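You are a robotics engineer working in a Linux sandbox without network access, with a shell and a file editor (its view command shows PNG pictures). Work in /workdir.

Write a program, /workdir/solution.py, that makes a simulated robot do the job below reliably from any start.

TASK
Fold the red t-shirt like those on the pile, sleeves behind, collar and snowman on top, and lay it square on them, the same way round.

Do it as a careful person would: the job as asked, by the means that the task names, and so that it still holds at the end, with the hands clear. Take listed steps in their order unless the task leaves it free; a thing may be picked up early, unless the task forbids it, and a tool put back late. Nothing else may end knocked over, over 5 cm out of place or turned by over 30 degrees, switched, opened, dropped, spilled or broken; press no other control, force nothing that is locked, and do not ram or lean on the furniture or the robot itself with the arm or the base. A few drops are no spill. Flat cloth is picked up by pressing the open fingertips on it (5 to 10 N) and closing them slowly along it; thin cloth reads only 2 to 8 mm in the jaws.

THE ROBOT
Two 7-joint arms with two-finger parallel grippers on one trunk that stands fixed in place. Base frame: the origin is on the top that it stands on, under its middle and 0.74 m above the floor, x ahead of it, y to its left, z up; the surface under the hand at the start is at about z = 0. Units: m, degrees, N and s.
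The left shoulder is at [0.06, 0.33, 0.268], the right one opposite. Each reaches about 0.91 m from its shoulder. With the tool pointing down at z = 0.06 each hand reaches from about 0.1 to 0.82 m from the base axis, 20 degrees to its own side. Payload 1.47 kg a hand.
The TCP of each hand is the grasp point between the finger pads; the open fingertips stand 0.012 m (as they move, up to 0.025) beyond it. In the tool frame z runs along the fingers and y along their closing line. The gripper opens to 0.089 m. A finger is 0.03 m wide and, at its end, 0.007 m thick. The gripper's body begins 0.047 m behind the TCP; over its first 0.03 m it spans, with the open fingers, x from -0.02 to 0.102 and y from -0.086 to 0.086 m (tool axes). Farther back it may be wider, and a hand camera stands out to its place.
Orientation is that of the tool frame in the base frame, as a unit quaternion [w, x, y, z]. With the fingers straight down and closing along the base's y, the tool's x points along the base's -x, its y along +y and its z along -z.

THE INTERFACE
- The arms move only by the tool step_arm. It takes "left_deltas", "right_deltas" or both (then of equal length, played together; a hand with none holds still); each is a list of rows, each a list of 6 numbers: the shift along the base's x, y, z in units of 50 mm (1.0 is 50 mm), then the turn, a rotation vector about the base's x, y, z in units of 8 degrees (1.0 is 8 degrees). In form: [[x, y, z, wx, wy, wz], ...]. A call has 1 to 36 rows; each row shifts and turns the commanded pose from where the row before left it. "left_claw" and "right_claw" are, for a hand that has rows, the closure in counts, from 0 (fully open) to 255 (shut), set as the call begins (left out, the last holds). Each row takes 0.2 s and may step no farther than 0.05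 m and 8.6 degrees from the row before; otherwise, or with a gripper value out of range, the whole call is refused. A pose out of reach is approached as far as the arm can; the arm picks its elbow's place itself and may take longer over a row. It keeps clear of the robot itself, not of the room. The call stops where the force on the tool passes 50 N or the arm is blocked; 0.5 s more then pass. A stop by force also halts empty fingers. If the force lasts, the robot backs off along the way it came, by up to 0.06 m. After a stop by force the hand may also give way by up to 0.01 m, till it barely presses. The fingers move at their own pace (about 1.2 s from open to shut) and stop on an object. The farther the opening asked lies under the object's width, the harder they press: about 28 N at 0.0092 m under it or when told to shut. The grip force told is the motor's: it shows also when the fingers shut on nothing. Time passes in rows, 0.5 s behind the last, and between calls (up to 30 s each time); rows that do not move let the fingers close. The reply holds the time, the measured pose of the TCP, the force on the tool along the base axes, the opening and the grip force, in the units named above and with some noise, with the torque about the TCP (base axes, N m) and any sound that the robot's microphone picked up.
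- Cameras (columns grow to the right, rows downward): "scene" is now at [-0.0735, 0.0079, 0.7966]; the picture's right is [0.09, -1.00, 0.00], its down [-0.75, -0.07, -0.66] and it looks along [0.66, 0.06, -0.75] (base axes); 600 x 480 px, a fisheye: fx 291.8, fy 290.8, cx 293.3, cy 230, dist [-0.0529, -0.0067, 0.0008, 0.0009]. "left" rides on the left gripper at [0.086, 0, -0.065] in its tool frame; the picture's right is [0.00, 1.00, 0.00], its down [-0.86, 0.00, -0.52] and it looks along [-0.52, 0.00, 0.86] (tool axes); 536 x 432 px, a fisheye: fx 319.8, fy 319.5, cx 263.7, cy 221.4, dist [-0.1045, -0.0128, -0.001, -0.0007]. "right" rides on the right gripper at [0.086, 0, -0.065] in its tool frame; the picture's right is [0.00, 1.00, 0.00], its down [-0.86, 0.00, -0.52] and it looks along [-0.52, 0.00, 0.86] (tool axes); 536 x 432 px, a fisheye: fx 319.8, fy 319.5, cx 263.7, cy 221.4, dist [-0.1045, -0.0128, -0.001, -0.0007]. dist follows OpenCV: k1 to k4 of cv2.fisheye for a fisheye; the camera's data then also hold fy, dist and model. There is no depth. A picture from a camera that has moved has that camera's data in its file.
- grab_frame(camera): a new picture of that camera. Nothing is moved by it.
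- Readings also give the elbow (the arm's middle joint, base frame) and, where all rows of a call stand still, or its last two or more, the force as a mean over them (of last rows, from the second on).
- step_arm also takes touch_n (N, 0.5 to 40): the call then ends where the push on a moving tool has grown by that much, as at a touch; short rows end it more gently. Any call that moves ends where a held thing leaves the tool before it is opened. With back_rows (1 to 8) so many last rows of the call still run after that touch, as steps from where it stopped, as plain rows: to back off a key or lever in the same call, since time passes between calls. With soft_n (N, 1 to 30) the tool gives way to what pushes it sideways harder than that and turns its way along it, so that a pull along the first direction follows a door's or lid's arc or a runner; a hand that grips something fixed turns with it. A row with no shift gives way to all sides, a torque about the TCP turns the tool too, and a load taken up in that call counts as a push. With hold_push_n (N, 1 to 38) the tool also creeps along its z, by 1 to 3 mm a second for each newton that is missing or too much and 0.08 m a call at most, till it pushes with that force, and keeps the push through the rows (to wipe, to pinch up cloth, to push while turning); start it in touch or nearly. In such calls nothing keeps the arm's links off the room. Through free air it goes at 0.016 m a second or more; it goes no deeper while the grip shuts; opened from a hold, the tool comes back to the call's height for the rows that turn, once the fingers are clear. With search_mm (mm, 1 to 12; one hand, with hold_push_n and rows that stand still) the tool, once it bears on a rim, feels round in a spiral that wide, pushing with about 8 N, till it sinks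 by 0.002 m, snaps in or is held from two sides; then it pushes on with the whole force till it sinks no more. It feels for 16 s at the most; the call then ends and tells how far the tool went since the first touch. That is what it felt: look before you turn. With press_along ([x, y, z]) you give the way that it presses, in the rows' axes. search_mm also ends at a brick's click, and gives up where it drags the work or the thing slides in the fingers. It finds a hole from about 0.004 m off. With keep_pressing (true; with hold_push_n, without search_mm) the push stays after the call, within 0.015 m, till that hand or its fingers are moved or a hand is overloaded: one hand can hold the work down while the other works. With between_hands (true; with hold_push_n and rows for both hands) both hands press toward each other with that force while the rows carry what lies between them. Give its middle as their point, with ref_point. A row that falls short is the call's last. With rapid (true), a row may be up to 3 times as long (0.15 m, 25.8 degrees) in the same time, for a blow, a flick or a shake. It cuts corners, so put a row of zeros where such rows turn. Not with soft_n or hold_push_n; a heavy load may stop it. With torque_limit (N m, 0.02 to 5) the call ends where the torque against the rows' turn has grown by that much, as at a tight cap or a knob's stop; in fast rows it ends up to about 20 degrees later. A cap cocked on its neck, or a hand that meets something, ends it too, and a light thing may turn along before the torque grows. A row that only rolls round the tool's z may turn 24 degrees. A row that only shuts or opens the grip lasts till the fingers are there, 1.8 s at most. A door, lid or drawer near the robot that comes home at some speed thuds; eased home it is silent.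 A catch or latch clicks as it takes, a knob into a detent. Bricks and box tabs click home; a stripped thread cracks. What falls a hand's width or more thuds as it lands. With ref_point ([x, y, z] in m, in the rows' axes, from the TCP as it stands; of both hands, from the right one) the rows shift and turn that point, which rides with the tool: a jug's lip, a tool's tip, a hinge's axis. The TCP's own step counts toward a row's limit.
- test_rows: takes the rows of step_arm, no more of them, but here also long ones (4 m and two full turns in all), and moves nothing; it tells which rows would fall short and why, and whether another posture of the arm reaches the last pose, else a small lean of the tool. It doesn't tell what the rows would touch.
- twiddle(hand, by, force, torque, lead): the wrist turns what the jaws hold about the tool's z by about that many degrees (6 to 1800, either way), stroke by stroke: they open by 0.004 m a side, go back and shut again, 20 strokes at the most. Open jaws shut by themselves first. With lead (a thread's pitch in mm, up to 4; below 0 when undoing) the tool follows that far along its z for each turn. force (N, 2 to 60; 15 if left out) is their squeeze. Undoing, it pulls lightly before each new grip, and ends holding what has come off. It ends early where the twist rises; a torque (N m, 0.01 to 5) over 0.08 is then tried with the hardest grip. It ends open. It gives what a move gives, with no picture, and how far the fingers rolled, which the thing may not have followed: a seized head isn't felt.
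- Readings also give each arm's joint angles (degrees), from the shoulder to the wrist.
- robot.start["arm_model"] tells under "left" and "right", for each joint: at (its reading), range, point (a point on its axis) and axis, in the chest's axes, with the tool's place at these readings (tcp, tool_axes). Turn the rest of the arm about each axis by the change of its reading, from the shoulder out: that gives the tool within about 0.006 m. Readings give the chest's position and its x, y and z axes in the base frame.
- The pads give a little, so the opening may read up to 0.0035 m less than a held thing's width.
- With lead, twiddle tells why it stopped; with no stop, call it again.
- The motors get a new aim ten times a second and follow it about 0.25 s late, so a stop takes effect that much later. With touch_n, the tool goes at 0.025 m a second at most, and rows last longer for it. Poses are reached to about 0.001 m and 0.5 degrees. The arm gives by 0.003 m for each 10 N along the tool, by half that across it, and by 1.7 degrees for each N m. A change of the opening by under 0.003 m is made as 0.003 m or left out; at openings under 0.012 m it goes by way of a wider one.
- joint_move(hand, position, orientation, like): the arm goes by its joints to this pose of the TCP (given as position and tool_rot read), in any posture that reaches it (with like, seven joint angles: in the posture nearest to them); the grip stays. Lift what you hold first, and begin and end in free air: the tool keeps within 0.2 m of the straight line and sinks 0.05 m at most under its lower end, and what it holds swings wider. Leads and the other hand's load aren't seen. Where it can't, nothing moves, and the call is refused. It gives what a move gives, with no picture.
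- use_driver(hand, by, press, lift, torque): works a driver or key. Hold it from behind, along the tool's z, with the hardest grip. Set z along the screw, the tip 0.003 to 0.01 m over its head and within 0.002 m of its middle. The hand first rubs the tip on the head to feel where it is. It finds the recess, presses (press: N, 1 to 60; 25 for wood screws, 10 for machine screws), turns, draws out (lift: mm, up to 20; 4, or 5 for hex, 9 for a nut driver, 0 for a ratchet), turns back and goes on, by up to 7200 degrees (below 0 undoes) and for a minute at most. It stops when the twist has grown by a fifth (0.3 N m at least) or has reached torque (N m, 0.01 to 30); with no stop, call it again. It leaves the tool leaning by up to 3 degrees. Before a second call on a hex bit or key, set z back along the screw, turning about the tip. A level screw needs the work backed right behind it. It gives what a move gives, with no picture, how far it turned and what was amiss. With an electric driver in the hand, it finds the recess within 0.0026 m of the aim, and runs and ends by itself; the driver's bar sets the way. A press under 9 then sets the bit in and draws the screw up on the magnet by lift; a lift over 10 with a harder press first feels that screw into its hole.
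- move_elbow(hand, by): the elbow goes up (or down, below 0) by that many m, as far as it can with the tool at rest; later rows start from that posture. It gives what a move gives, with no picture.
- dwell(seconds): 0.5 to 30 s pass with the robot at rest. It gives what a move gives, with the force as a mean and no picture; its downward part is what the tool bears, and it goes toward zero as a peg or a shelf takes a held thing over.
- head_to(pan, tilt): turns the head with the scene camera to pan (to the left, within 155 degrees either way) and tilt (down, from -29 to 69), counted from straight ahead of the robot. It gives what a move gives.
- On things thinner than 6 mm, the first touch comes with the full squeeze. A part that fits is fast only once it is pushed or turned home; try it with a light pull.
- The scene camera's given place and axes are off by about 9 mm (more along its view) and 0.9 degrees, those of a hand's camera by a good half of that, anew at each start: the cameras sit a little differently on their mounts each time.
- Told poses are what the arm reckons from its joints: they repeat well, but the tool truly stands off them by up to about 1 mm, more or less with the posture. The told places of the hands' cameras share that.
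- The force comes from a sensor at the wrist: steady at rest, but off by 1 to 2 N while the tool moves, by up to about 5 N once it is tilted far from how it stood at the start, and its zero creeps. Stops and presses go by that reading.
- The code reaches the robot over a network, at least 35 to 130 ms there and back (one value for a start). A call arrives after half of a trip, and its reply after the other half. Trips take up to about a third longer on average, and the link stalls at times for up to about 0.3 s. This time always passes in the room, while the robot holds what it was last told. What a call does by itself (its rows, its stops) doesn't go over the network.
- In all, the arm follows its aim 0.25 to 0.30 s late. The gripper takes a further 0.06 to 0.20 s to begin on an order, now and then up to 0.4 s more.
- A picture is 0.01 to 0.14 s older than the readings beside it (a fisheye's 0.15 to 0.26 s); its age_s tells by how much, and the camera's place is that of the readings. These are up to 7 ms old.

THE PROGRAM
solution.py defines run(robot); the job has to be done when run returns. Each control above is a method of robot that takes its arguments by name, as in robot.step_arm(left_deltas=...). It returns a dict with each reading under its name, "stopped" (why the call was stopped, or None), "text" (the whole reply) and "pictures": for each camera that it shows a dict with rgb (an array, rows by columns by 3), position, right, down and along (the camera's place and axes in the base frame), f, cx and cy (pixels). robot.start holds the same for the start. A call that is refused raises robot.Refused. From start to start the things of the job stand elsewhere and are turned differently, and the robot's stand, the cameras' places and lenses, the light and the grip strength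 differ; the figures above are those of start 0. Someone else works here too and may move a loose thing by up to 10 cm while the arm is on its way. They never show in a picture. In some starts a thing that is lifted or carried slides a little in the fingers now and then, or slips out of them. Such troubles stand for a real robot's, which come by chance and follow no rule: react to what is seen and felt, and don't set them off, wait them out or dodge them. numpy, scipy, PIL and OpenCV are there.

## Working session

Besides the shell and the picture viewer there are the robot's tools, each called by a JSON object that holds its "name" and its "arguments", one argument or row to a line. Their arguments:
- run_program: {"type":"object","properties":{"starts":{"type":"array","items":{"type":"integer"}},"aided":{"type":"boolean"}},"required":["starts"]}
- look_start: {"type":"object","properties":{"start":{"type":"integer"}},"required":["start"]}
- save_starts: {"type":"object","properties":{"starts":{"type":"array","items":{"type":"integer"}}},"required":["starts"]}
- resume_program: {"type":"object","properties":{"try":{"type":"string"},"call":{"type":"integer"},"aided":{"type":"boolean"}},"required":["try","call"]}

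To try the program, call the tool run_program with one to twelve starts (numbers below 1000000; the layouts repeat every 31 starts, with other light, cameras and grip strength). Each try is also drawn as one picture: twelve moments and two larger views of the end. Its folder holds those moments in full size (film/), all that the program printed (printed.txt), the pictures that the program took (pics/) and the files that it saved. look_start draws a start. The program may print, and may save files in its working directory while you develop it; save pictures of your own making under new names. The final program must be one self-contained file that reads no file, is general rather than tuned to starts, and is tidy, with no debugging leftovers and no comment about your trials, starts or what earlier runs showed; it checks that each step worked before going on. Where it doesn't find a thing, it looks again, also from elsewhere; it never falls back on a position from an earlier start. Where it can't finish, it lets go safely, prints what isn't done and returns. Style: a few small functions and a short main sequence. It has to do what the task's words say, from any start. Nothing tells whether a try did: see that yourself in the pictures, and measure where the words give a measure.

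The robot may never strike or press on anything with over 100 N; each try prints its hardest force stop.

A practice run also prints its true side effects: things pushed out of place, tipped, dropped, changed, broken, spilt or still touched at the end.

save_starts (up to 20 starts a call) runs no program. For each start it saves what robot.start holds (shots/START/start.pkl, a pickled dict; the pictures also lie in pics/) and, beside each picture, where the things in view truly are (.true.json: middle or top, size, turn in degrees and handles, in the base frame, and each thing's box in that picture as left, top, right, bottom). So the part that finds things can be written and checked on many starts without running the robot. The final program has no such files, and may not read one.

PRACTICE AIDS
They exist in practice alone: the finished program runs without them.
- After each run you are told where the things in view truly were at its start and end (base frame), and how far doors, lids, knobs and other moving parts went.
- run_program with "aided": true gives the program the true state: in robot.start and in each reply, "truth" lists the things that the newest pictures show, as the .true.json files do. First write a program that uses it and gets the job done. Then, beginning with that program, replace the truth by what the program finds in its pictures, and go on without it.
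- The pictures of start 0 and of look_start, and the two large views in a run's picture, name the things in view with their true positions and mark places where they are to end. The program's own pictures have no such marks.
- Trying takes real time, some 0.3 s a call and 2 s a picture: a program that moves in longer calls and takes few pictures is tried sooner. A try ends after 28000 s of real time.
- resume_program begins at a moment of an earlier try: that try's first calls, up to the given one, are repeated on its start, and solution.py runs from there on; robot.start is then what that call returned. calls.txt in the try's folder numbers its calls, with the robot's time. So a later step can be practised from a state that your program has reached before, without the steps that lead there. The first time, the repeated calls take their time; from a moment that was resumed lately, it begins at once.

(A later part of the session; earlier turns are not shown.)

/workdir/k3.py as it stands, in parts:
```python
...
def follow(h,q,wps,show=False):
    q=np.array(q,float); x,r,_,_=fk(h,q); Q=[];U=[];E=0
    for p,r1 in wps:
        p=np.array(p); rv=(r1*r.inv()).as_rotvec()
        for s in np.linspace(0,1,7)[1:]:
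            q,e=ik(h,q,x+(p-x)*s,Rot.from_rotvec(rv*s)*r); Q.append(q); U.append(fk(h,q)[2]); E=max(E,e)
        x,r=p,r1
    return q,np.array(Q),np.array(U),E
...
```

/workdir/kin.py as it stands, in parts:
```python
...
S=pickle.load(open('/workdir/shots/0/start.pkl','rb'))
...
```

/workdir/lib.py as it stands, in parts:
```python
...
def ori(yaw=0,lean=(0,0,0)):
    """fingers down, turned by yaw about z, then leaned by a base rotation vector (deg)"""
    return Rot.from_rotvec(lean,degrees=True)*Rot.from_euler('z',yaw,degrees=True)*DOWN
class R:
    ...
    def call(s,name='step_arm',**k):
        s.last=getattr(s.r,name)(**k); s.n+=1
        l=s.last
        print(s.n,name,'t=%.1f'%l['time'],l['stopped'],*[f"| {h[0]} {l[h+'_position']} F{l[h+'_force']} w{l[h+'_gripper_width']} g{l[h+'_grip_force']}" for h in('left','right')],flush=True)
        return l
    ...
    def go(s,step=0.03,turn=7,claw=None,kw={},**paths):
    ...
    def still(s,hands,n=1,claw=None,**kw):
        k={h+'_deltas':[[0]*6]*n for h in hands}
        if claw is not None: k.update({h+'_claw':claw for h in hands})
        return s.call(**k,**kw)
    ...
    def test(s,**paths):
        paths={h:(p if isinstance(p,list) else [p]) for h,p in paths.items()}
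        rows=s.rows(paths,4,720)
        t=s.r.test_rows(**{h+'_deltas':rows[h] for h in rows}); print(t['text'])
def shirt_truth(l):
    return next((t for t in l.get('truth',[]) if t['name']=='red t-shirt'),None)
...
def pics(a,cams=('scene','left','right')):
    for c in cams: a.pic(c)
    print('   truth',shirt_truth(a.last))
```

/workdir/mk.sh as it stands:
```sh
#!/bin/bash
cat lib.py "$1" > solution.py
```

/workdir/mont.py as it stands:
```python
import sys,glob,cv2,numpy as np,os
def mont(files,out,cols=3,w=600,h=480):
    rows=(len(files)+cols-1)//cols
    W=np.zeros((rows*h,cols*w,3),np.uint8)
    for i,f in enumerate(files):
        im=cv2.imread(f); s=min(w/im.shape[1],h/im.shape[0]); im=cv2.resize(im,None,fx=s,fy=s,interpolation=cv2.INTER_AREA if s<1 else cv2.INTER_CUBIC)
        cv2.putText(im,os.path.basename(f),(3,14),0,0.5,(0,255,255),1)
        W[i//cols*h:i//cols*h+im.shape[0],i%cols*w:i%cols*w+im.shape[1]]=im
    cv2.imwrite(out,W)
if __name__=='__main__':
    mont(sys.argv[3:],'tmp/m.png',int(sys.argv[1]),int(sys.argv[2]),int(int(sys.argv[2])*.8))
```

{"name": "run_program", "arguments": {
  "starts": [0,2,3],
  "aided": true
}}

```text
start 0: the program ran to its end; ended at 34 s after 15 calls; force stops 0; side effects: none; picture: runs/007_start0/film.png
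truly, at the start (base frame, m): red t-shirt middle [0.255, -0.03, 0.002], its own corners (two of the hem, then the upper outer ends) [[0.473, -0.163, 0.002], [0.446, 0.137, 0.003], [0.134, 0.19, 0.003], [0.174, -0.269, 0.003]], the middle of its top edge [0.076, -0.046, 0.002], 100% lying open; folded red t-shirt middle [0.268, 0.35, 0.051], turned 76.0 degrees; folded red t-shirt middle [0.272, 0.357, 0.03], turned 78.0 degrees; yarn peg middle [0.253, -0.52, 0.065], turned 90.0 degrees; folded red t-shirt middle [0.266, 0.352, 0.01], turned 75.0 degrees; yarn peg middle [0.197, -0.52, 0.065], turned 90.0 degrees; yarn peg middle [0.253, -0.575, 0.065], turned 90.0 degrees; yarn peg middle [0.197, -0.575, 0.065], turned 90.0 degrees
truly, at the end (base frame, m): red t-shirt middle [0.255, -0.02, 0.007], its own corners (two of the hem, then the upper outer ends) [[0.455, -0.12, 0.002], [0.45, 0.018, 0.001], [0.174, -0.067, 0.001], [0.155, 0.001, 0.005]], the middle of its top edge [0.078, -0.028, 0.002], 58% lying open; yarn peg middle [0.253, -0.52, 0.065], turned 90.0 degrees; yarn peg middle [0.197, -0.52, 0.065], turned 90.0 degrees; yarn peg middle [0.253, -0.575, 0.065], turned 90.0 degrees; yarn peg middle [0.197, -0.575, 0.065], turned 90.0 degrees; folded red t-shirt middle [0.268, 0.35, 0.051], turned 76.0 degrees; folded red t-shirt middle [0.272, 0.357, 0.03], turned 78.0 degrees; peg block middle [0.225, -0.59, 0.015], turned 90.0 degrees; folded red t-shirt middle [0.266, 0.352, 0.01], turned 75.0 degrees
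p_arm t=6.4 None | l [0.4502, 0.0499, 0.1789] F[-0.1, 0.1, 0.3] w0.0424 g0.0 | r [0.25, -0.1993, 0.1993] F[-0.5, 0.5, -0.4] w0.0424 g0.0
3 step_arm t=8.8 None | l [0.4374, -0.1062, 0.0322] F[-0.1, 0.0, 0.5] w0.0424 g0.0 | r [0.1232, -0.1316, 0.0324] F[-0.5, 0.5, -0.3] w0.0424 g0.0
4 step_arm t=10.2 None | l [0.4382, -0.1067, 0.0258] F[-1.5, 1.5, 8.1] w0.0428 g1.1 | r [0.1235, -0.1307, 0.0261] F[-1.9, -1.4, 9.4] w0.0428 g0.4
5 step_arm t=15.8 None | l [0.4384, -0.1073, 0.0269] F[-0.9, 0.1, 7.4] w0.0041 g9.3 | r [0.1241, -0.1298, 0.0271] F[-0.8, 0.5, 6.3] w0.0041 g27.3
6 step_arm t=19.6 None | l [0.4322, -0.0632, 0.3451] F[-0.6, 0.0, -0.2] w0.0041 g10.2 | r [0.1198, -0.0946, 0.3474] F[0.1, 0.7, -0.5] w0.0041 g27.9
7 step_arm t=23.4 None | l [0.4212, 0.0941, 0.1956] F[-0.6, -0.1, -0.1] w0.0041 g9.5 | r [0.1067, 0.0677, 0.1956] F[0.2, 0.1, -0.5] w0.0041 g27.5
8 step_arm t=27.1 None | l [0.4341, -0.0703, 0.036] F[-0.9, 0.2, 0.5] w0.0041 g9.7 | r [0.1202, -0.0977, 0.035] F[-0.1, 0.5, 0.0] w0.0041 g28.0
   truth {'name': 'red t-shirt', 'centre': [0.254, -0.019, 0.008], 'corners': [[0.46, -0.103, 0.003], [0.45, 0.081, 0.011], [0.072, 0.037, 0.017], [0.086, -0.101, 0.016]], 'top_z': 0.029, 'own_corners': [[0.46, -0.103, 0.003], [0.45, 0.018, 0.001], [0.172, -0.067, 0.001], [0.154, 0.0, 0.005]], 'lies_open': 0.55, 'neck': [0.076, -0.029, 0.002]}
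9 step_arm t=28.8 None | l [0.4343, -0.0702, 0.0356] F[-0.5, 0.1, 0.2] w0.03 g0.1 | r [0.1202, -0.0976, 0.0351] F[-0.4, 0.5, 0.0] w0.03 g0.1
   truth {'name': 'red t-shirt', 'centre': [0.255, -0.019, 0.007], 'corners': [[0.455, -0.118, 0.002], [0.45, 0.081, 0.011], [0.073, 0.037, 0.017], [0.088, -0.1, 0.018]], 'top_z': 0.028, 'own_corners': [[0.455, -0.118, 0.002], [0.45, 0.018, 0.001], [0.174, -0.067, 0.001], [0.155, 0.001, 0.005]], 'lies_open': 0.57, 'neck': [0.078, -0.028, 0.002]}
10 step_arm t=30.9 None | l [0.4357, -0.0894, 0.1494] F[0.0, 0.0, -0.1] w0.03 g0.2 | r [0.122, -0.1177, 0.1492] F[-0.8, 0.2, -0.9] w0.03 g0.0
11 step_arm t=33.4 None | l [0.2507, 0.0305, 0.2803] F[-0.2, 0.2, 0.2] w0.0888 g0.1 | r [0.2697, -0.2495, 0.2506] F[0.0, 0.5, -0.4] w0.0888 g0.0
   truth {'name': 'red t-shirt', 'centre': [0.255, -0.02, 0.007], 'corners': [[0.455, -0.12, 0.002], [0.45, 0.081, 0.011], [0.072, 0.037, 0.017], [0.089, -0.102, 0.015]], 'top_z': 0.028, 'own_corners': [[0.455, -0.12, 0.002], [0.45, 0.018, 0.001], [0.174, -0.067, 0.001], [0.155, 0.001, 0.005]], 'lies_open': 0.58, 'neck': [0.078, -0.028, 0.002]}
196.09115719795227

start 2: the program ran to its end; ended at 37 s after 15 calls; force stops 0; side effects: none; picture: runs/007_start2/film.png
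truly, at the start (base frame, m): red t-shirt middle [0.255, -0.03, 0.002], its own corners (two of the hem, then the upper outer ends) [[0.473, -0.163, 0.002], [0.446, 0.137, 0.003], [0.134, 0.19, 0.003], [0.174, -0.269, 0.003]], the middle of its top edge [0.076, -0.046, 0.002], 100% lying open; folded red t-shirt middle [0.281, 0.327, 0.051], turned 79.0 degrees; folded red t-shirt middle [0.284, 0.334, 0.03], turned 80.0 degrees; folded red t-shirt middle [0.278, 0.329, 0.01], turned 78.0 degrees; yarn peg middle [0.253, -0.52, 0.065], turned 90.0 degrees; yarn peg middle [0.197, -0.52, 0.065], turned 90.0 degrees; yarn peg middle [0.253, -0.575, 0.065], turned 90.0 degrees
truly, at the end (base frame, m): red t-shirt middle [0.256, -0.018, 0.008], its own corners (two of the hem, then the upper outer ends) [[0.462, -0.039, 0.002], [0.451, 0.01, 0.001], [0.181, -0.075, 0.001], [0.155, -0.005, 0.006]], the middle of its top edge [0.08, -0.024, 0.002], 54% lying open; yarn peg middle [0.253, -0.52, 0.065], turned 90.0 degrees; yarn peg middle [0.197, -0.52, 0.065], turned 90.0 degrees; yarn peg middle [0.253, -0.575, 0.065], turned 90.0 degrees; folded red t-shirt middle [0.281, 0.327, 0.051], turned 79.0 degrees; yarn peg middle [0.197, -0.575, 0.065], turned 90.0 degrees; folded red t-shirt middle [0.284, 0.334, 0.03], turned 80.0 degrees; folded red t-shirt middle [0.278, 0.329, 0.01], turned 78.0 degrees; peg block middle [0.225, -0.59, 0.015], turned 90.0 degrees
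step_arm t=6.6 None | l [0.45, 0.0491, 0.1802] F[0.1, -0.1, 0.2] w0.0416 g0.2 | r [0.2495, -0.1992, 0.1992] F[0.1, 0.2, 0.2] w0.042 g0.0
3 step_arm t=9.2 None | l [0.4367, -0.1045, 0.0313] F[-0.1, -0.2, 0.0] w0.0412 g0.0 | r [0.1227, -0.1323, 0.0316] F[0.0, 0.1, 0.2] w0.042 g0.0
4 step_arm t=10.6 None | l [0.4381, -0.1059, 0.0264] F[-0.7, 1.4, 7.3] w0.042 g1.0 | r [0.1236, -0.1307, 0.0262] F[-0.5, -1.7, 8.7] w0.0424 g1.0
5 step_arm t=16.2 None | l [0.4384, -0.1072, 0.0275] F[-0.8, -0.6, 7.0] w0.004 g6.7 | r [0.1239, -0.13, 0.0272] F[1.5, -0.3, 6.9] w0.0044 g7.0
6 step_arm t=20.2 None | l [0.4325, -0.0628, 0.3457] F[-0.5, -0.1, 0.3] w0.004 g7.3 | r [0.1194, -0.0943, 0.3471] F[0.2, 0.0, -0.3] w0.0044 g6.1
7 step_arm t=24.0 None | l [0.4207, 0.0952, 0.1951] F[-0.2, 0.7, -0.2] w0.004 g7.1 | r [0.1064, 0.0674, 0.1959] F[0.2, 0.0, -0.1] w0.0044 g6.1
8 step_arm t=29.4 None | l [0.4344, -0.0717, 0.0499] F[-0.3, 0.3, 0.1] w0.004 g7.3 | r [0.1206, -0.0976, 0.0498] F[0.2, 0.1, 0.3] w0.0044 g5.9
   truth {'name': 'red t-shirt', 'centre': [0.255, -0.017, 0.011], 'corners': [[0.463, -0.071, 0.037], [0.452, 0.077, 0.006], [0.076, 0.048, 0.006], [0.088, -0.096, 0.025]], 'top_z': 0.042, 'own_corners': [[0.461, -0.039, 0.002], [0.452, 0.01, 0.001], [0.18, -0.074, 0.001], [0.155, -0.004, 0.007]], 'lies_open': 0.51, 'neck': [0.079, -0.025, 0.002]}
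9 step_arm t=31.2 None | l [0.4344, -0.0718, 0.05] F[0.1, 0.2, 0.0] w0.03 g0.0 | r [0.1208, -0.0974, 0.0498] F[0.0, 0.1, 0.2] w0.0296 g0.1
   truth {'name': 'red t-shirt', 'centre': [0.256, -0.018, 0.008], 'corners': [[0.463, -0.085, 0.005], [0.452, 0.077, 0.006], [0.076, 0.049, 0.006], [0.099, -0.112, 0.007]], 'top_z': 0.026, 'own_corners': [[0.462, -0.039, 0.002], [0.451, 0.01, 0.001], [0.181, -0.075, 0.001], [0.155, -0.005, 0.006]], 'lies_open': 0.54, 'neck': [0.08, -0.024, 0.002]}
10 step_arm t=33.9 None | l [0.4361, -0.0898, 0.1496] F[0.1, 0.1, 0.1] w0.03 g0.1 | r [0.1223, -0.1182, 0.1494] F[-0.2, -0.1, -0.2] w0.0296 g0.1
11 step_arm t=36.4 None | l [0.2491, 0.0303, 0.2802] F[-0.2, 0.1, -0.4] w0.0883 g0.0 | r [0.2696, -0.2498, 0.251] F[-0.1, 0.1, -0.1] w0.0883 g0.1
   truth {'name': 'red t-shirt', 'centre': [0.256, -0.018, 0.008], 'corners': [[0.463, -0.085, 0.005], [0.452, 0.077, 0.006], [0.076, 0.049, 0.006], [0.099, -0.112, 0.007]], 'top_z': 0.026, 'own_corners': [[0.462, -0.039, 0.002], [0.451, 0.01, 0.001], [0.181, -0.075, 0.001], [0.155, -0.005, 0.006]], 'lies_open': 0.54, 'neck': [0.08, -0.024, 0.002]}
206.5862476825714

start 3: the program ran to its end; ended at 34 s after 15 calls; force stops 0; side effects: swift peg2 is still touched; picture: runs/007_start3/film.png
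truly, at the start (base frame, m): red t-shirt middle [0.255, -0.03, 0.002], its own corners (two of the hem, then the upper outer ends) [[0.473, -0.163, 0.002], [0.446, 0.137, 0.003], [0.134, 0.19, 0.003], [0.174, -0.269, 0.003]], the middle of its top edge [0.076, -0.046, 0.002], 100% lying open; folded red t-shirt middle [0.285, 0.364, 0.051], turned 90.0 degrees; folded red t-shirt middle [0.285, 0.37, 0.03], turned 91.0 degrees; folded red t-shirt middle [0.28, 0.364, 0.01], turned 88.0 degrees; yarn peg middle [0.253, -0.52, 0.065], turned 90.0 degrees; yarn peg middle [0.197, -0.52, 0.065], turned 90.0 degrees; yarn peg middle [0.253, -0.575, 0.065], turned 90.0 degrees; yarn peg middle [0.197, -0.575, 0.065], turned 90.0 degrees
truly, at the end (base frame, m): red t-shirt middle [0.256, -0.022, 0.007], its own corners (two of the hem, then the upper outer ends) [[0.459, -0.047, 0.002], [0.456, 0.027, 0.001], [0.175, -0.071, 0.001], [0.159, -0.008, 0.005]], the middle of its top edge [0.079, -0.032, 0.002], 57% lying open; yarn peg middle [0.197, -0.52, 0.065], turned 90.0 degrees; yarn peg middle [0.253, -0.52, 0.065], turned 90.0 degrees
, -0.1, 0.0] w0.0416 g0.1
4 step_arm t=10.2 None | l [0.4381, -0.1062, 0.0265] F[-1.2, 1.1, 8.2] w0.0422 g0.7 | r [0.1238, -0.1304, 0.0258] F[-0.3, -1.7, 7.6] w0.0419 g1.1
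5 step_arm t=15.8 None | l [0.438, -0.1071, 0.0275] F[-1.0, 0.0, 7.4] w0.0036 g27.7 | r [0.1245, -0.1301, 0.0266] F[-0.5, -0.6, 8.8] w0.0053 g4.8
6 step_arm t=19.6 None | l [0.4323, -0.0634, 0.3451] F[-0.5, -0.3, -0.7] w0.0036 g28.0 | r [0.12, -0.0941, 0.3478] F[0.2, -0.1, -0.2] w0.005 g5.3
7 step_arm t=23.4 None | l [0.4206, 0.0941, 0.2061] F[-0.7, -0.2, -0.2] w0.0036 g27.5 | r [0.1056, 0.0678, 0.2058] F[0.6, 0.3, -0.1] w0.005 g5.0
8 step_arm t=29.2 None | l [0.4357, -0.0805, 0.0357] F[-0.6, -0.6, 0.4] w0.0036 g27.9 | r [0.1211, -0.1076, 0.0361] F[0.4, 0.1, 0.2] w0.005 g5.1
   truth {'name': 'red t-shirt', 'centre': [0.257, -0.022, 0.008], 'corners': [[0.463, -0.081, 0.008], [0.453, 0.086, 0.002], [0.075, 0.045, 0.009], [0.091, -0.105, 0.014]], 'top_z': 0.028, 'own_corners': [[0.464, -0.051, 0.002], [0.457, 0.029, 0.001], [0.175, -0.07, 0.001], [0.159, -0.008, 0.005]], 'lies_open': 0.55, 'neck': [0.079, -0.032, 0.002]}
9 step_arm t=31.0 None | l [0.4356, -0.0801, 0.0353] F[-0.2, -0.9, -0.1] w0.0297 g0.1 | r [0.121, -0.1075, 0.0361] F[-0.3, 0.1, 0.1] w0.03 g0.0
   truth {'name': 'red t-shirt', 'centre': [0.256, -0.022, 0.007], 'corners': [[0.462, -0.089, 0.009], [0.452, 0.085, 0.002], [0.075, 0.045, 0.009], [0.1, -0.116, 0.008]], 'top_z': 0.023, 'own_corners': [[0.459, -0.046, 0.002], [0.456, 0.027, 0.001], [0.175, -0.071, 0.001], [0.159, -0.008, 0.005]], 'lies_open': 0.56, 'neck': [0.079, -0.032, 0.002]}
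10 step_arm t=33.1 stopped in row 4 (right hand): the arm was blocked (forearm on something outside); the commanded pose is now the measured one | l [0.437, -0.0951, 0.0648] F[0.6, -1.1, 0.8] w0.0297 g0.0 | r [0.1266, -0.1243, 0.0603] F[0.0, 0.0, 0.5] w0.03 g0.0
11 step_arm t=33.9 stopped in row 2 (right hand): the arm was blocked (forearm on something outside); the commanded pose is now the measured one | l [0.4361, -0.0946, 0.0675] F[0.7, -1.2, 1.9] w0.0581 g0.1 | r [0.129, -0.1288, 0.0593] F[-0.8, 0.4, 0.7] w0.0554 g0.1
   truth {'name': 'red t-shirt', 'centre': [0.256, -0.022, 0.007], 'corners': [[0.461, -0.092, 0.006], [0.452, 0.085, 0.002], [0.075, 0.045, 0.009], [0.1, -0.116, 0.008]], 'top_z': 0.022, 'own_corners': [[0.459, -0.047, 0.002], [0.456, 0.027, 0.001], [0.175, -0.071, 0.001], [0.159, -0.008, 0.005]], 'lies_open': 0.57, 'neck': [0.079, -0.032, 0.002]}
214.17783379554749
```

```bash
cd /workdir; ls runs; for d in $(ls -d runs/* | tail -3); do cut -c1-420 $d/printed.txt | tail -14; done; python3 mont.py 4 450 $(for d in $(ls -d runs/* | tail -3); do ls $d/pics/*.png | tail -4; done)
```

```text
002_start1
004_start0
005_start0
006_start0
007_start0
007_start2
007_start3
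2 step_arm t=6.4 None | l [0.4502, 0.0499, 0.1789] F[-0.1, 0.1, 0.3] w0.0424 g0.0 | r [0.25, -0.1993, 0.1993] F[-0.5, 0.5, -0.4] w0.0424 g0.0
3 step_arm t=8.8 None | l [0.4374, -0.1062, 0.0322] F[-0.1, 0.0, 0.5] w0.0424 g0.0 | r [0.1232, -0.1316, 0.0324] F[-0.5, 0.5, -0.3] w0.0424 g0.0
4 step_arm t=10.2 None | l [0.4382, -0.1067, 0.0258] F[-1.5, 1.5, 8.1] w0.0428 g1.1 | r [0.1235, -0.1307, 0.0261] F[-1.9, -1.4, 9.4] w0.0428 g0.4
5 step_arm t=15.8 None | l [0.4384, -0.1073, 0.0269] F[-0.9, 0.1, 7.4] w0.0041 g9.3 | r [0.1241, -0.1298, 0.0271] F[-0.8, 0.5, 6.3] w0.0041 g27.3
6 step_arm t=19.6 None | l [0.4322, -0.0632, 0.3451] F[-0.6, 0.0, -0.2] w0.0041 g10.2 | r [0.1198, -0.0946, 0.3474] F[0.1, 0.7, -0.5] w0.0041 g27.9
7 step_arm t=23.4 None | l [0.4212, 0.0941, 0.1956] F[-0.6, -0.1, -0.1] w0.0041 g9.5 | r [0.1067, 0.0677, 0.1956] F[0.2, 0.1, -0.5] w0.0041 g27.5
8 step_arm t=27.1 None | l [0.4341, -0.0703, 0.036] F[-0.9, 0.2, 0.5] w0.0041 g9.7 | r [0.1202, -0.0977, 0.035] F[-0.1, 0.5, 0.0] w0.0041 g28.0
   truth {'name': 'red t-shirt', 'centre': [0.254, -0.019, 0.008], 'corners': [[0.46, -0.103, 0.003], [0.45, 0.081, 0.011], [0.072, 0.037, 0.017], [0.086, -0.101, 0.016]], 'top_z': 0.029, 'own_corners': [[0.46, -0.103, 0.003], [0.45, 0.018, 0.001], [0.172, -0.067, 0.001], [0.154, 0.0, 0.005]], 'lies_open': 0.55, 'neck': [0.076, -0.029, 0.002]}
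9 step_arm t=28.8 None | l [0.4343, -0.0702, 0.0356] F[-0.5, 0.1, 0.2] w0.03 g0.1 | r [0.1202, -0.0976, 0.0351] F[-0.4, 0.5, 0.0] w0.03 g0.1
   truth {'name': 'red t-shirt', 'centre': [0.255, -0.019, 0.007], 'corners': [[0.455, -0.118, 0.002], [0.45, 0.081, 0.011], [0.073, 0.037, 0.017], [0.088, -0.1, 0.018]], 'top_z': 0.028, 'own_corners': [[0.455, -0.118, 0.002], [0.45, 0.018, 0.001], [0.174, -0.067, 0.001], [0.155, 0.001, 0.005]], 'lies_open': 0.57, 'neck': [0.078, -0.028, 0.002]}
10 step_arm t=30.9 None | l [0.4357, -0.0894, 0.1494] F[0.0, 0.0, -0.1] w0.03 g0.2 | r [0.122, -0.1177, 0.1492] F[-0.8, 0.2, -0.9] w0.03 g0.0
11 step_arm t=33.4 None | l [0.2507, 0.0305, 0.2803] F[-0.2, 0.2, 0.2] w0.0888 g0.1 | r [0.2697, -0.2495, 0.2506] F[0.0, 0.5, -0.4] w0.0888 g0.0
   truth {'name': 'red t-shirt', 'centre': [0.255, -0.02, 0.007], 'corners': [[0.455, -0.12, 0.002], [0.45, 0.081, 0.011], [0.072, 0.037, 0.017], [0.089, -0.102, 0.015]], 'top_z': 0.028, 'own_corners': [[0.455, -0.12, 0.002], [0.45, 0.018, 0.001], [0.174, -0.067, 0.001], [0.155, 0.001, 0.005]], 'lies_open': 0.58, 'neck': [0.078, -0.028, 0.002]}
196.09115719795227
2 step_arm t=6.6 None | l [0.45, 0.0491, 0.1802] F[0.1, -0.1, 0.2] w0.0416 g0.2 | r [0.2495, -0.1992, 0.1992] F[0.1, 0.2, 0.2] w0.042 g0.0
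3 step_arm t=9.2 None | l [0.4367, -0.1045, 0.0313] F[-0.1, -0.2, 0.0] w0.0412 g0.0 | r [0.1227, -0.1323, 0.0316] F[0.0, 0.1, 0.2] w0.042 g0.0
4 step_arm t=10.6 None | l [0.4381, -0.1059, 0.0264] F[-0.7, 1.4, 7.3] w0.042 g1.0 | r [0.1236, -0.1307, 0.0262] F[-0.5, -1.7, 8.7] w0.0424 g1.0
5 step_arm t=16.2 None | l [0.4384, -0.1072, 0.0275] F[-0.8, -0.6, 7.0] w0.004 g6.7 | r [0.1239, -0.13, 0.0272] F[1.5, -0.3, 6.9] w0.0044 g7.0
6 step_arm t=20.2 None | l [0.4325, -0.0628, 0.3457] F[-0.5, -0.1, 0.3] w0.004 g7.3 | r [0.1194, -0.0943, 0.3471] F[0.2, 0.0, -0.3] w0.0044 g6.1
7 step_arm t=24.0 None | l [0.4207, 0.0952, 0.1951] F[-0.2, 0.7, -0.2] w0.004 g7.1 | r [0.1064, 0.0674, 0.1959] F[0.2, 0.0, -0.1] w0.0044 g6.1
8 step_arm t=29.4 None | l [0.4344, -0.0717, 0.0499] F[-0.3, 0.3, 0.1] w0.004 g7.3 | r [0.1206, -0.0976, 0.0498] F[0.2, 0.1, 0.3] w0.0044 g5.9
   truth {'name': 'red t-shirt', 'centre': [0.255, -0.017, 0.011], 'corners': [[0.463, -0.071, 0.037], [0.452, 0.077, 0.006], [0.076, 0.048, 0.006], [0.088, -0.096, 0.025]], 'top_z': 0.042, 'own_corners': [[0.461, -0.039, 0.002], [0.452, 0.01, 0.001], [0.18, -0.074, 0.001], [0.155, -0.004, 0.007]], 'lies_open': 0.51, 'neck': [0.079, -0.025, 0.002]}
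9 step_arm t=31.2 None | l [0.4344, -0.0718, 0.05] F[0.1, 0.2, 0.0] w0.03 g0.0 | r [0.1208, -0.0974, 0.0498] F[0.0, 0.1, 0.2] w0.0296 g0.1
   truth {'name': 'red t-shirt', 'centre': [0.256, -0.018, 0.008], 'corners': [[0.463, -0.085, 0.005], [0.452, 0.077, 0.006], [0.076, 0.049, 0.006], [0.099, -0.112, 0.007]], 'top_z': 0.026, 'own_corners': [[0.462, -0.039, 0.002], [0.451, 0.01, 0.001], [0.181, -0.075, 0.001], [0.155, -0.005, 0.006]], 'lies_open': 0.54, 'neck': [0.08, -0.024, 0.002]}
10 step_arm t=33.9 None | l [0.4361, -0.0898, 0.1496] F[0.1, 0.1, 0.1] w0.03 g0.1 | r [0.1223, -0.1182, 0.1494] F[-0.2, -0.1, -0.2] w0.0296 g0.1
11 step_arm t=36.4 None | l [0.2491, 0.0303, 0.2802] F[-0.2, 0.1, -0.4] w0.0883 g0.0 | r [0.2696, -0.2498, 0.251] F[-0.1, 0.1, -0.1] w0.0883 g0.1
   truth {'name': 'red t-shirt', 'centre': [0.256, -0.018, 0.008], 'corners': [[0.463, -0.085, 0.005], [0.452, 0.077, 0.006], [0.076, 0.049, 0.006], [0.099, -0.112, 0.007]], 'top_z': 0.026, 'own_corners': [[0.462, -0.039, 0.002], [0.451, 0.01, 0.001], [0.181, -0.075, 0.001], [0.155, -0.005, 0.006]], 'lies_open': 0.54, 'neck': [0.08, -0.024, 0.002]}
206.5862476825714
2 step_arm t=6.5 None | l [0.4502, 0.0492, 0.1795] F[0.2, -0.2, -0.1] w0.0419 g0.0 | r [0.2489, -0.1996, 0.1986] F[-0.2, -0.2, 0.0] w0.0416 g0.0
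3 step_arm t=8.9 None | l [0.4375, -0.1055, 0.033] F[0.1, -0.3, 0.6] w0.0419 g0.1 | r [0.1233, -0.1325, 0.0323] F[-0.1, -0.1, 0.0] w0.0416 g0.1
4 step_arm t=10.2 None | l [0.4381, -0.1062, 0.0265] F[-1.2, 1.1, 8.2] w0.0422 g0.7 | r [0.1238, -0.1304, 0.0258] F[-0.3, -1.7, 7.6] w0.0419 g1.1
5 step_arm t=15.8 None | l [0.438, -0.1071, 0.0275] F[-1.0, 0.0, 7.4] w0.0036 g27.7 | r [0.1245, -0.1301, 0.0266] F[-0.5, -0.6, 8.8] w0.0053 g4.8
6 step_arm t=19.6 None | l [0.4323, -0.0634, 0.3451] F[-0.5, -0.3, -0.7] w0.0036 g28.0 | r [0.12, -0.0941, 0.3478] F[0.2, -0.1, -0.2] w0.005 g5.3
7 step_arm t=23.4 None | l [0.4206, 0.0941, 0.2061] F[-0.7, -0.2, -0.2] w0.0036 g27.5 | r [0.1056, 0.0678, 0.2058] F[0.6, 0.3, -0.1] w0.005 g5.0
8 step_arm t=29.2 None | l [0.4357, -0.0805, 0.0357] F[-0.6, -0.6, 0.4] w0.0036 g27.9 | r [0.1211, -0.1076, 0.0361] F[0.4, 0.1, 0.2] w0.005 g5.1
   truth {'name': 'red t-shirt', 'centre': [0.257, -0.022, 0.008], 'corners': [[0.463, -0.081, 0.008], [0.453, 0.086, 0.002], [0.075, 0.045, 0.009], [0.091, -0.105, 0.014]], 'top_z': 0.028, 'own_corners': [[0.464, -0.051, 0.002], [0.457, 0.029, 0.001], [0.175, -0.07, 0.001], [0.159, -0.008, 0.005]], 'lies_open': 0.55, 'neck': [0.079, -0.032, 0.002]}
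9 step_arm t=31.0 None | l [0.4356, -0.0801, 0.0353] F[-0.2, -0.9, -0.1] w0.0297 g0.1 | r [0.121, -0.1075, 0.0361] F[-0.3, 0.1, 0.1] w0.03 g0.0
   truth {'name': 'red t-shirt', 'centre': [0.256, -0.022, 0.007], 'corners': [[0.462, -0.089, 0.009], [0.452, 0.085, 0.002], [0.075, 0.045, 0.009], [0.1, -0.116, 0.008]], 'top_z': 0.023, 'own_corners': [[0.459, -0.046, 0.002], [0.456, 0.027, 0.001], [0.175, -0.071, 0.001], [0.159, -0.008, 0.005]], 'lies_open': 0.56, 'neck': [0.079, -0.032, 0.002]}
10 step_arm t=33.1 stopped in row 4 (right hand): the arm was blocked (forearm on something outside); the commanded pose is now the measured one | l [0.437, -0.0951, 0.0648] F[0.6, -1.1, 0.8] w0.0297 g0.0 | r [0.1266, -0.1243, 0.0603] F[0.0, 0.0, 0.5] w0.03 g0.0
11 step_arm t=33.9 stopped in row 2 (right hand): the arm was blocked (forearm on something outside); the commanded pose is now the measured one | l [0.4361, -0.0946, 0.0675] F[0.7, -1.2, 1.9] w0.0581 g0.1 | r [0.129, -0.1288, 0.0593] F[-0.8, 0.4, 0.7] w0.0554 g0.1
   truth {'name': 'red t-shirt', 'centre': [0.256, -0.022, 0.007], 'corners': [[0.461, -0.092, 0.006], [0.452, 0.085, 0.002], [0.075, 0.045, 0.009], [0.1, -0.116, 0.008]], 'top_z': 0.022, 'own_corners': [[0.459, -0.047, 0.002], [0.456, 0.027, 0.001], [0.175, -0.071, 0.001], [0.159, -0.008, 0.005]], 'lies_open': 0.57, 'neck': [0.079, -0.032, 0.002]}
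214.17783379554749
```

View /workdir/tmp/m.png

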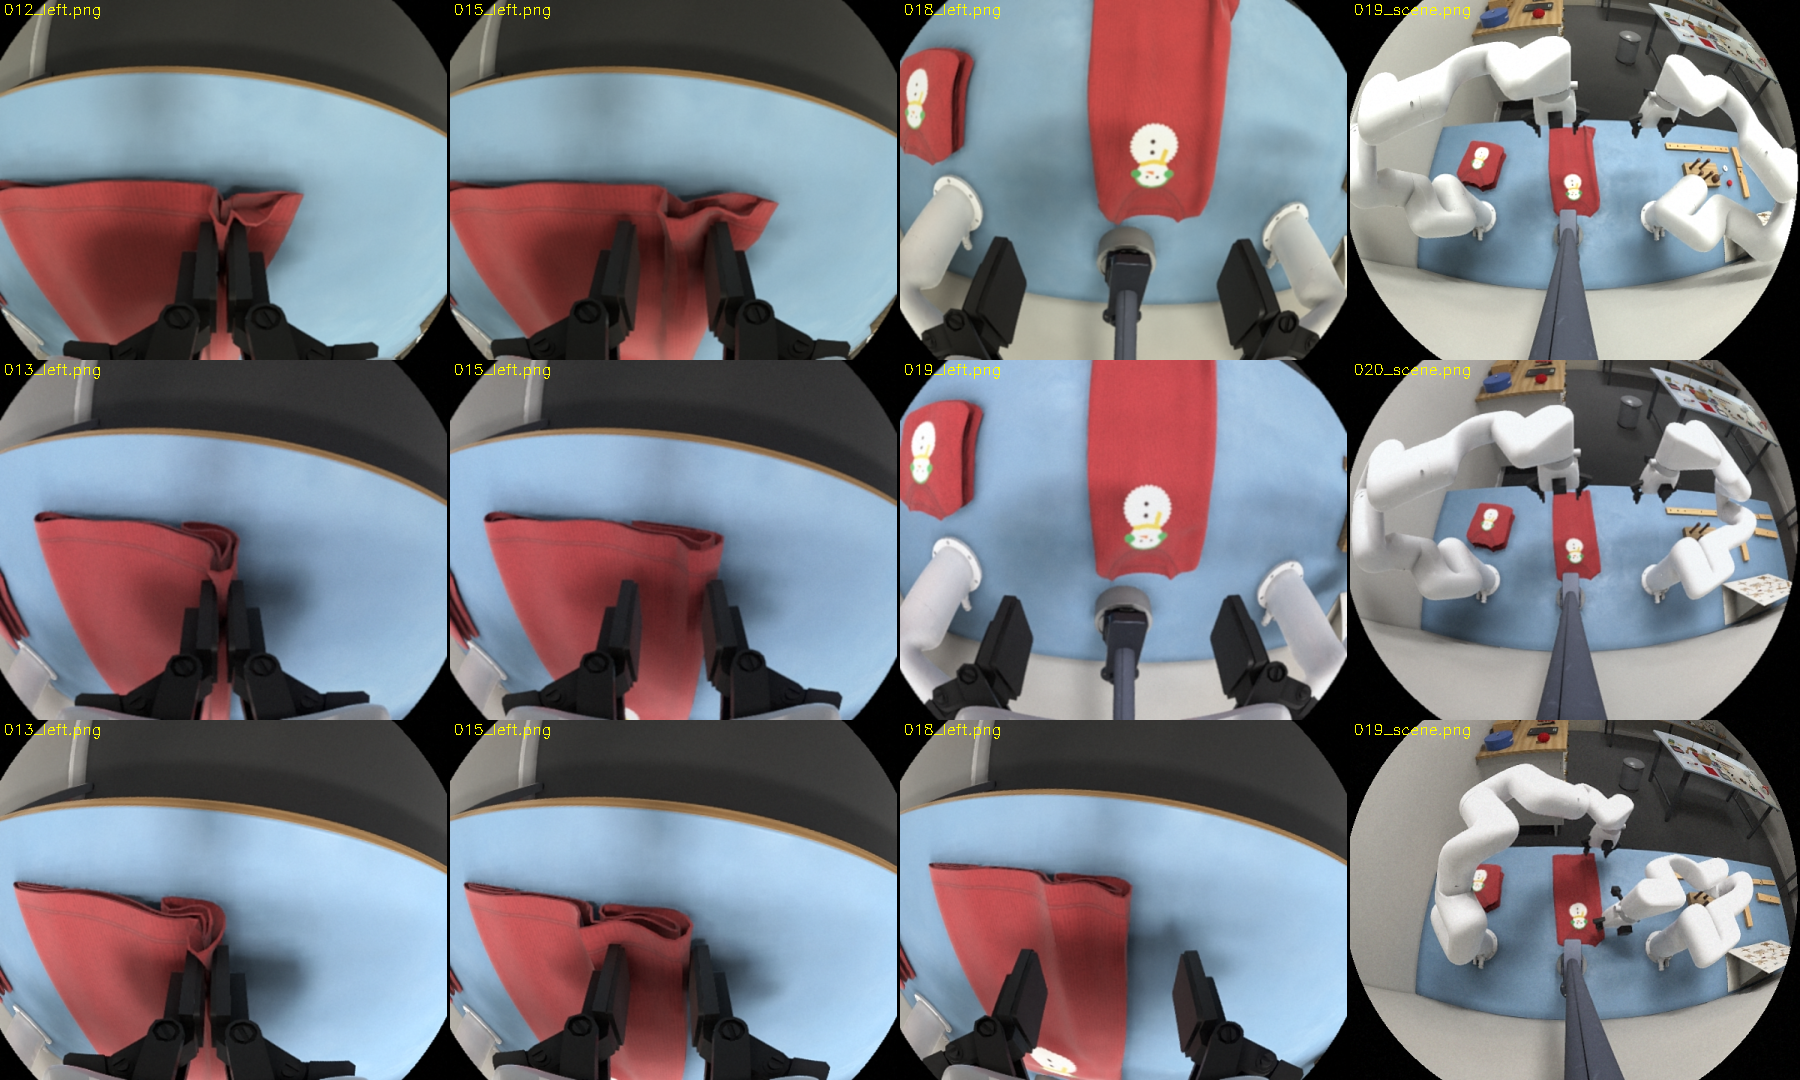

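```bash
cd /workdir; python3 - <<'E'
s=open('lib.py').read()
s=s.replace("""        print(s.n,name,'t=%.1f'%l['time'],l['stopped'],*[f"| {h[0]} {l[h+'_position']} F{l[h+'_force']} w{l[h+'_gripper_width']} g{l[h+'_grip_force']}" for h in('left','right')],flush=True)""",
"""        log(s.n,name,'t=%.1f'%l['time'],l['stopped'] or '',*[f"| {h[0]} {np.round(l[h+'_position'],3).tolist()} Fz{l[h+'_force'][2]} w{l[h+'_gripper_width']} g{l[h+'_grip_force']} q{np.round(l[h+'_joint angles']).astype(int).tolist()}".replace(', ',',') for h in('left','right')])
        for ln in l['text'].split('\\n'):
            if ':' not in ln or 'hardest' in ln or 'short' in ln or 'row' in ln: log('    !',ln)""")
s=s.replace("; print(t['text'])","; return t['text']")
s=s.replace("    print('   truth',shirt_truth(a.last))","    t=shirt_truth(a.last)\n    if t: log('   truth',*[f'{k}={t[k]}'.replace(', ',',') for k in t if k not in('name','box','lies_open')])")
s=s.replace("DOWN=","def log(*a):\n    with open('log.txt','a') as f: print(*a,file=f)\nDOWN=",1)
s+='''
def pile_truth(l):
    p=max([o for o in l['truth'] if o['name'].startswith('folded')],key=lambda o:o['centre'][2]); return np.array(p['centre'][:2]),p['yaw']-90
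def axes(al):
    u=np.array([np.cos(np.radians(al)),np.sin(np.radians(al)),0]); return u,np.array([-u[1],u[0],0])
def hand2(c,al,du,dv,z,roll=0,tilt=0):
    u,v=axes(al)
    return np.r_[c[:2],z]+u*du+v*dv, Rot.from_rotvec(v*roll,degrees=True)*ori(al-90,u*tilt)
'''
open('lib.py','w').write(s)
E
cat > e5.py <<'E'
PILES=[((0.276,0.336),31),((0.272,0.386),25),((0.25,0.424),-20),((0.286,0.363),-28),((0.28,0.35),22),((0.357,0.366),7),((0.269,0.375),2)]
def run(robot):
    a=R(robot)
    neck=np.array([0.08,-0.031]); al=4.0; u,v=axes(al); c=neck+u[:2]*0.195
    T=25; W=0.058
    def both(c,al,*w): return dict(left=[hand2(c,al,du,W,z,ro,-5) for du,z,ro in w],right=[hand2(c,al,du,-W,z+0.003,ro,T) for du,z,ro in w])
    a.go(left=hand2(c,al,0,W+0.05,0.2),right=hand2(c,al,0,-W-0.05,0.2,0,T),claw=120,step=0.045,turn=8.5)
    a.go(**both(c,al,(0,0.12,0),(0,0.042,0)))
    pics(a)
    a.still(B,5,hold_push_n=7,press_along=[0,0,-1])
    a.still(B,1,claw=255,hold_push_n=7,press_along=[0,0,-1])
    pics(a)
    a.go(**both(c,al,(0,0.12,0)),step=0.015)
    pics(a)
    a.go(**both(c,al,(0,0.28,0)),step=0.02)
    pics(a)
    for pc,pa in PILES:
      for fl,fr in((30,30),(55,20)):
        d=lambda f:0.04*np.sin(np.radians(f))
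        log(pc,pa,fl,fr,'L',a.test(left=[hand2(pc,pa,-0.1+d(fl),W,0.26,fl,-5),hand2(pc,pa,0.08,W,0.1,fl,-5)]),'R',a.test(right=[hand2(c,al,0.1,-W,0.28,0,T),hand2(pc,pa,-0.1+d(fr),-W,0.26,fr,T),hand2(pc,pa,0.08,-W,0.1,fr,T)]))
    pc,pa=(0.281,0.327),-11
    a.go(**both(pc,pa,(-0.07,0.28,35)),step=0.02)
    pics(a)
    a.go(**both(pc,pa,(-0.08,0.26,35),(0.0,0.18,35)),step=0.012)
    pics(a)
    a.go(**both(pc,pa,(0.09,0.105,35)),step=0.012)
    pics(a)
    a.still(B,1,claw=170)
    a.go(**both(pc,pa,(0.12,0.14,35),(0.12,0.2,20)),step=0.02)
    a.go(right=([.35,-0.05,.25],ori(-90)),left=([.33,0.33,.30],ori(-130,(0,25,0))),claw=0)
    pics(a)
E
./mk.sh e5.py
cat > k4.py <<'E'
from k3 import *
from lib import hand2
q=follow('left',S['left_joint angles'],[([.45,.1,.2],ori(90)),([.45,.05,.18],ori(185)),([.25,.03,.28],ori(185))])[0]
pc,pa=(0.281,0.327),-11
for w in [hand2((.275,-.017),4,0,.058,.2),hand2((.275,-.017),4,0,.058,.03),hand2((.275,-.017),4,0,.058,.28)]+[hand2(pc,pa,du,.058,z,ro,-5) for du,z,ro in((-0.07,0.28,35),(0,.18,35),(.09,.1,35),(.12,.2,20))]+[([.33,0.33,.30],ori(-130,(0,25,0)))]:
    q,Q,U,E=follow('left',q,[w]); print(q.round(),'%.2f %.2f'%(U[:,2:4,0].min(),U[:,2:5,1].max()))
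E
python3 k4.py
```

```text
[ 35. -21.  17. 142.   7.  59. 142.] -0.03 0.42
[ 33.   4.  20. 152.  -3.  24. 150.] -0.02 0.38
[ 33. -25.  18. 131.   8.  73. 141.] -0.04 0.40
[ 22. -34. -26. 136. -14. 111.  84.] -0.11 0.42
[ 26. -13. -32. 138. -10.  90.  81.] -0.08 0.40
[ 27.  14. -32. 125.   2.  78.  73.] 0.02 0.37
[ 29.  -5. -33. 124.  -3.  80.  77.] 0.04 0.36
[ 34. -22. -28. 123.  -6. 102.  60.] -0.03 0.39
```

{"name": "resume_program", "arguments": {
  "try": "007_start2",
  "call": 15,
  "aided": true
}}

```text
start 2: the program ran to its end; ended at 77 s after 64 calls; force stops 0; side effects: none; picture: runs/008_start2/film.png
truly, at the start (base frame, m): red t-shirt middle [0.255, -0.03, 0.002], its own corners (two of the hem, then the upper outer ends) [[0.473, -0.163, 0.002], [0.446, 0.137, 0.003], [0.134, 0.19, 0.003], [0.174, -0.269, 0.003]], the middle of its top edge [0.076, -0.046, 0.002], 100% lying open; folded red t-shirt middle [0.281, 0.327, 0.051], turned 79.0 degrees; folded red t-shirt middle [0.284, 0.334, 0.03], turned 80.0 degrees; folded red t-shirt middle [0.278, 0.329, 0.01], turned 78.0 degrees; yarn peg middle [0.253, -0.52, 0.065], turned 90.0 degrees; yarn peg middle [0.197, -0.52, 0.065], turned 90.0 degrees; yarn peg middle [0.253, -0.575, 0.065], turned 90.0 degrees
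truly, at the end (base frame, m): red t-shirt middle [0.288, 0.325, 0.078], its own corners (two of the hem, then the upper outer ends) [[0.204, 0.291, 0.065], [0.23, 0.367, 0.074], [0.235, 0.344, 0.068], [0.233, 0.334, 0.082]], the middle of its top edge [0.192, 0.351, 0.063], 29% lying open; folded red t-shirt middle [0.281, 0.327, 0.051], turned 79.0 degrees; folded red t-shirt middle [0.284, 0.334, 0.03], turned 80.0 degrees; folded red t-shirt middle [0.278, 0.329, 0.01], turned 78.0 degrees
```

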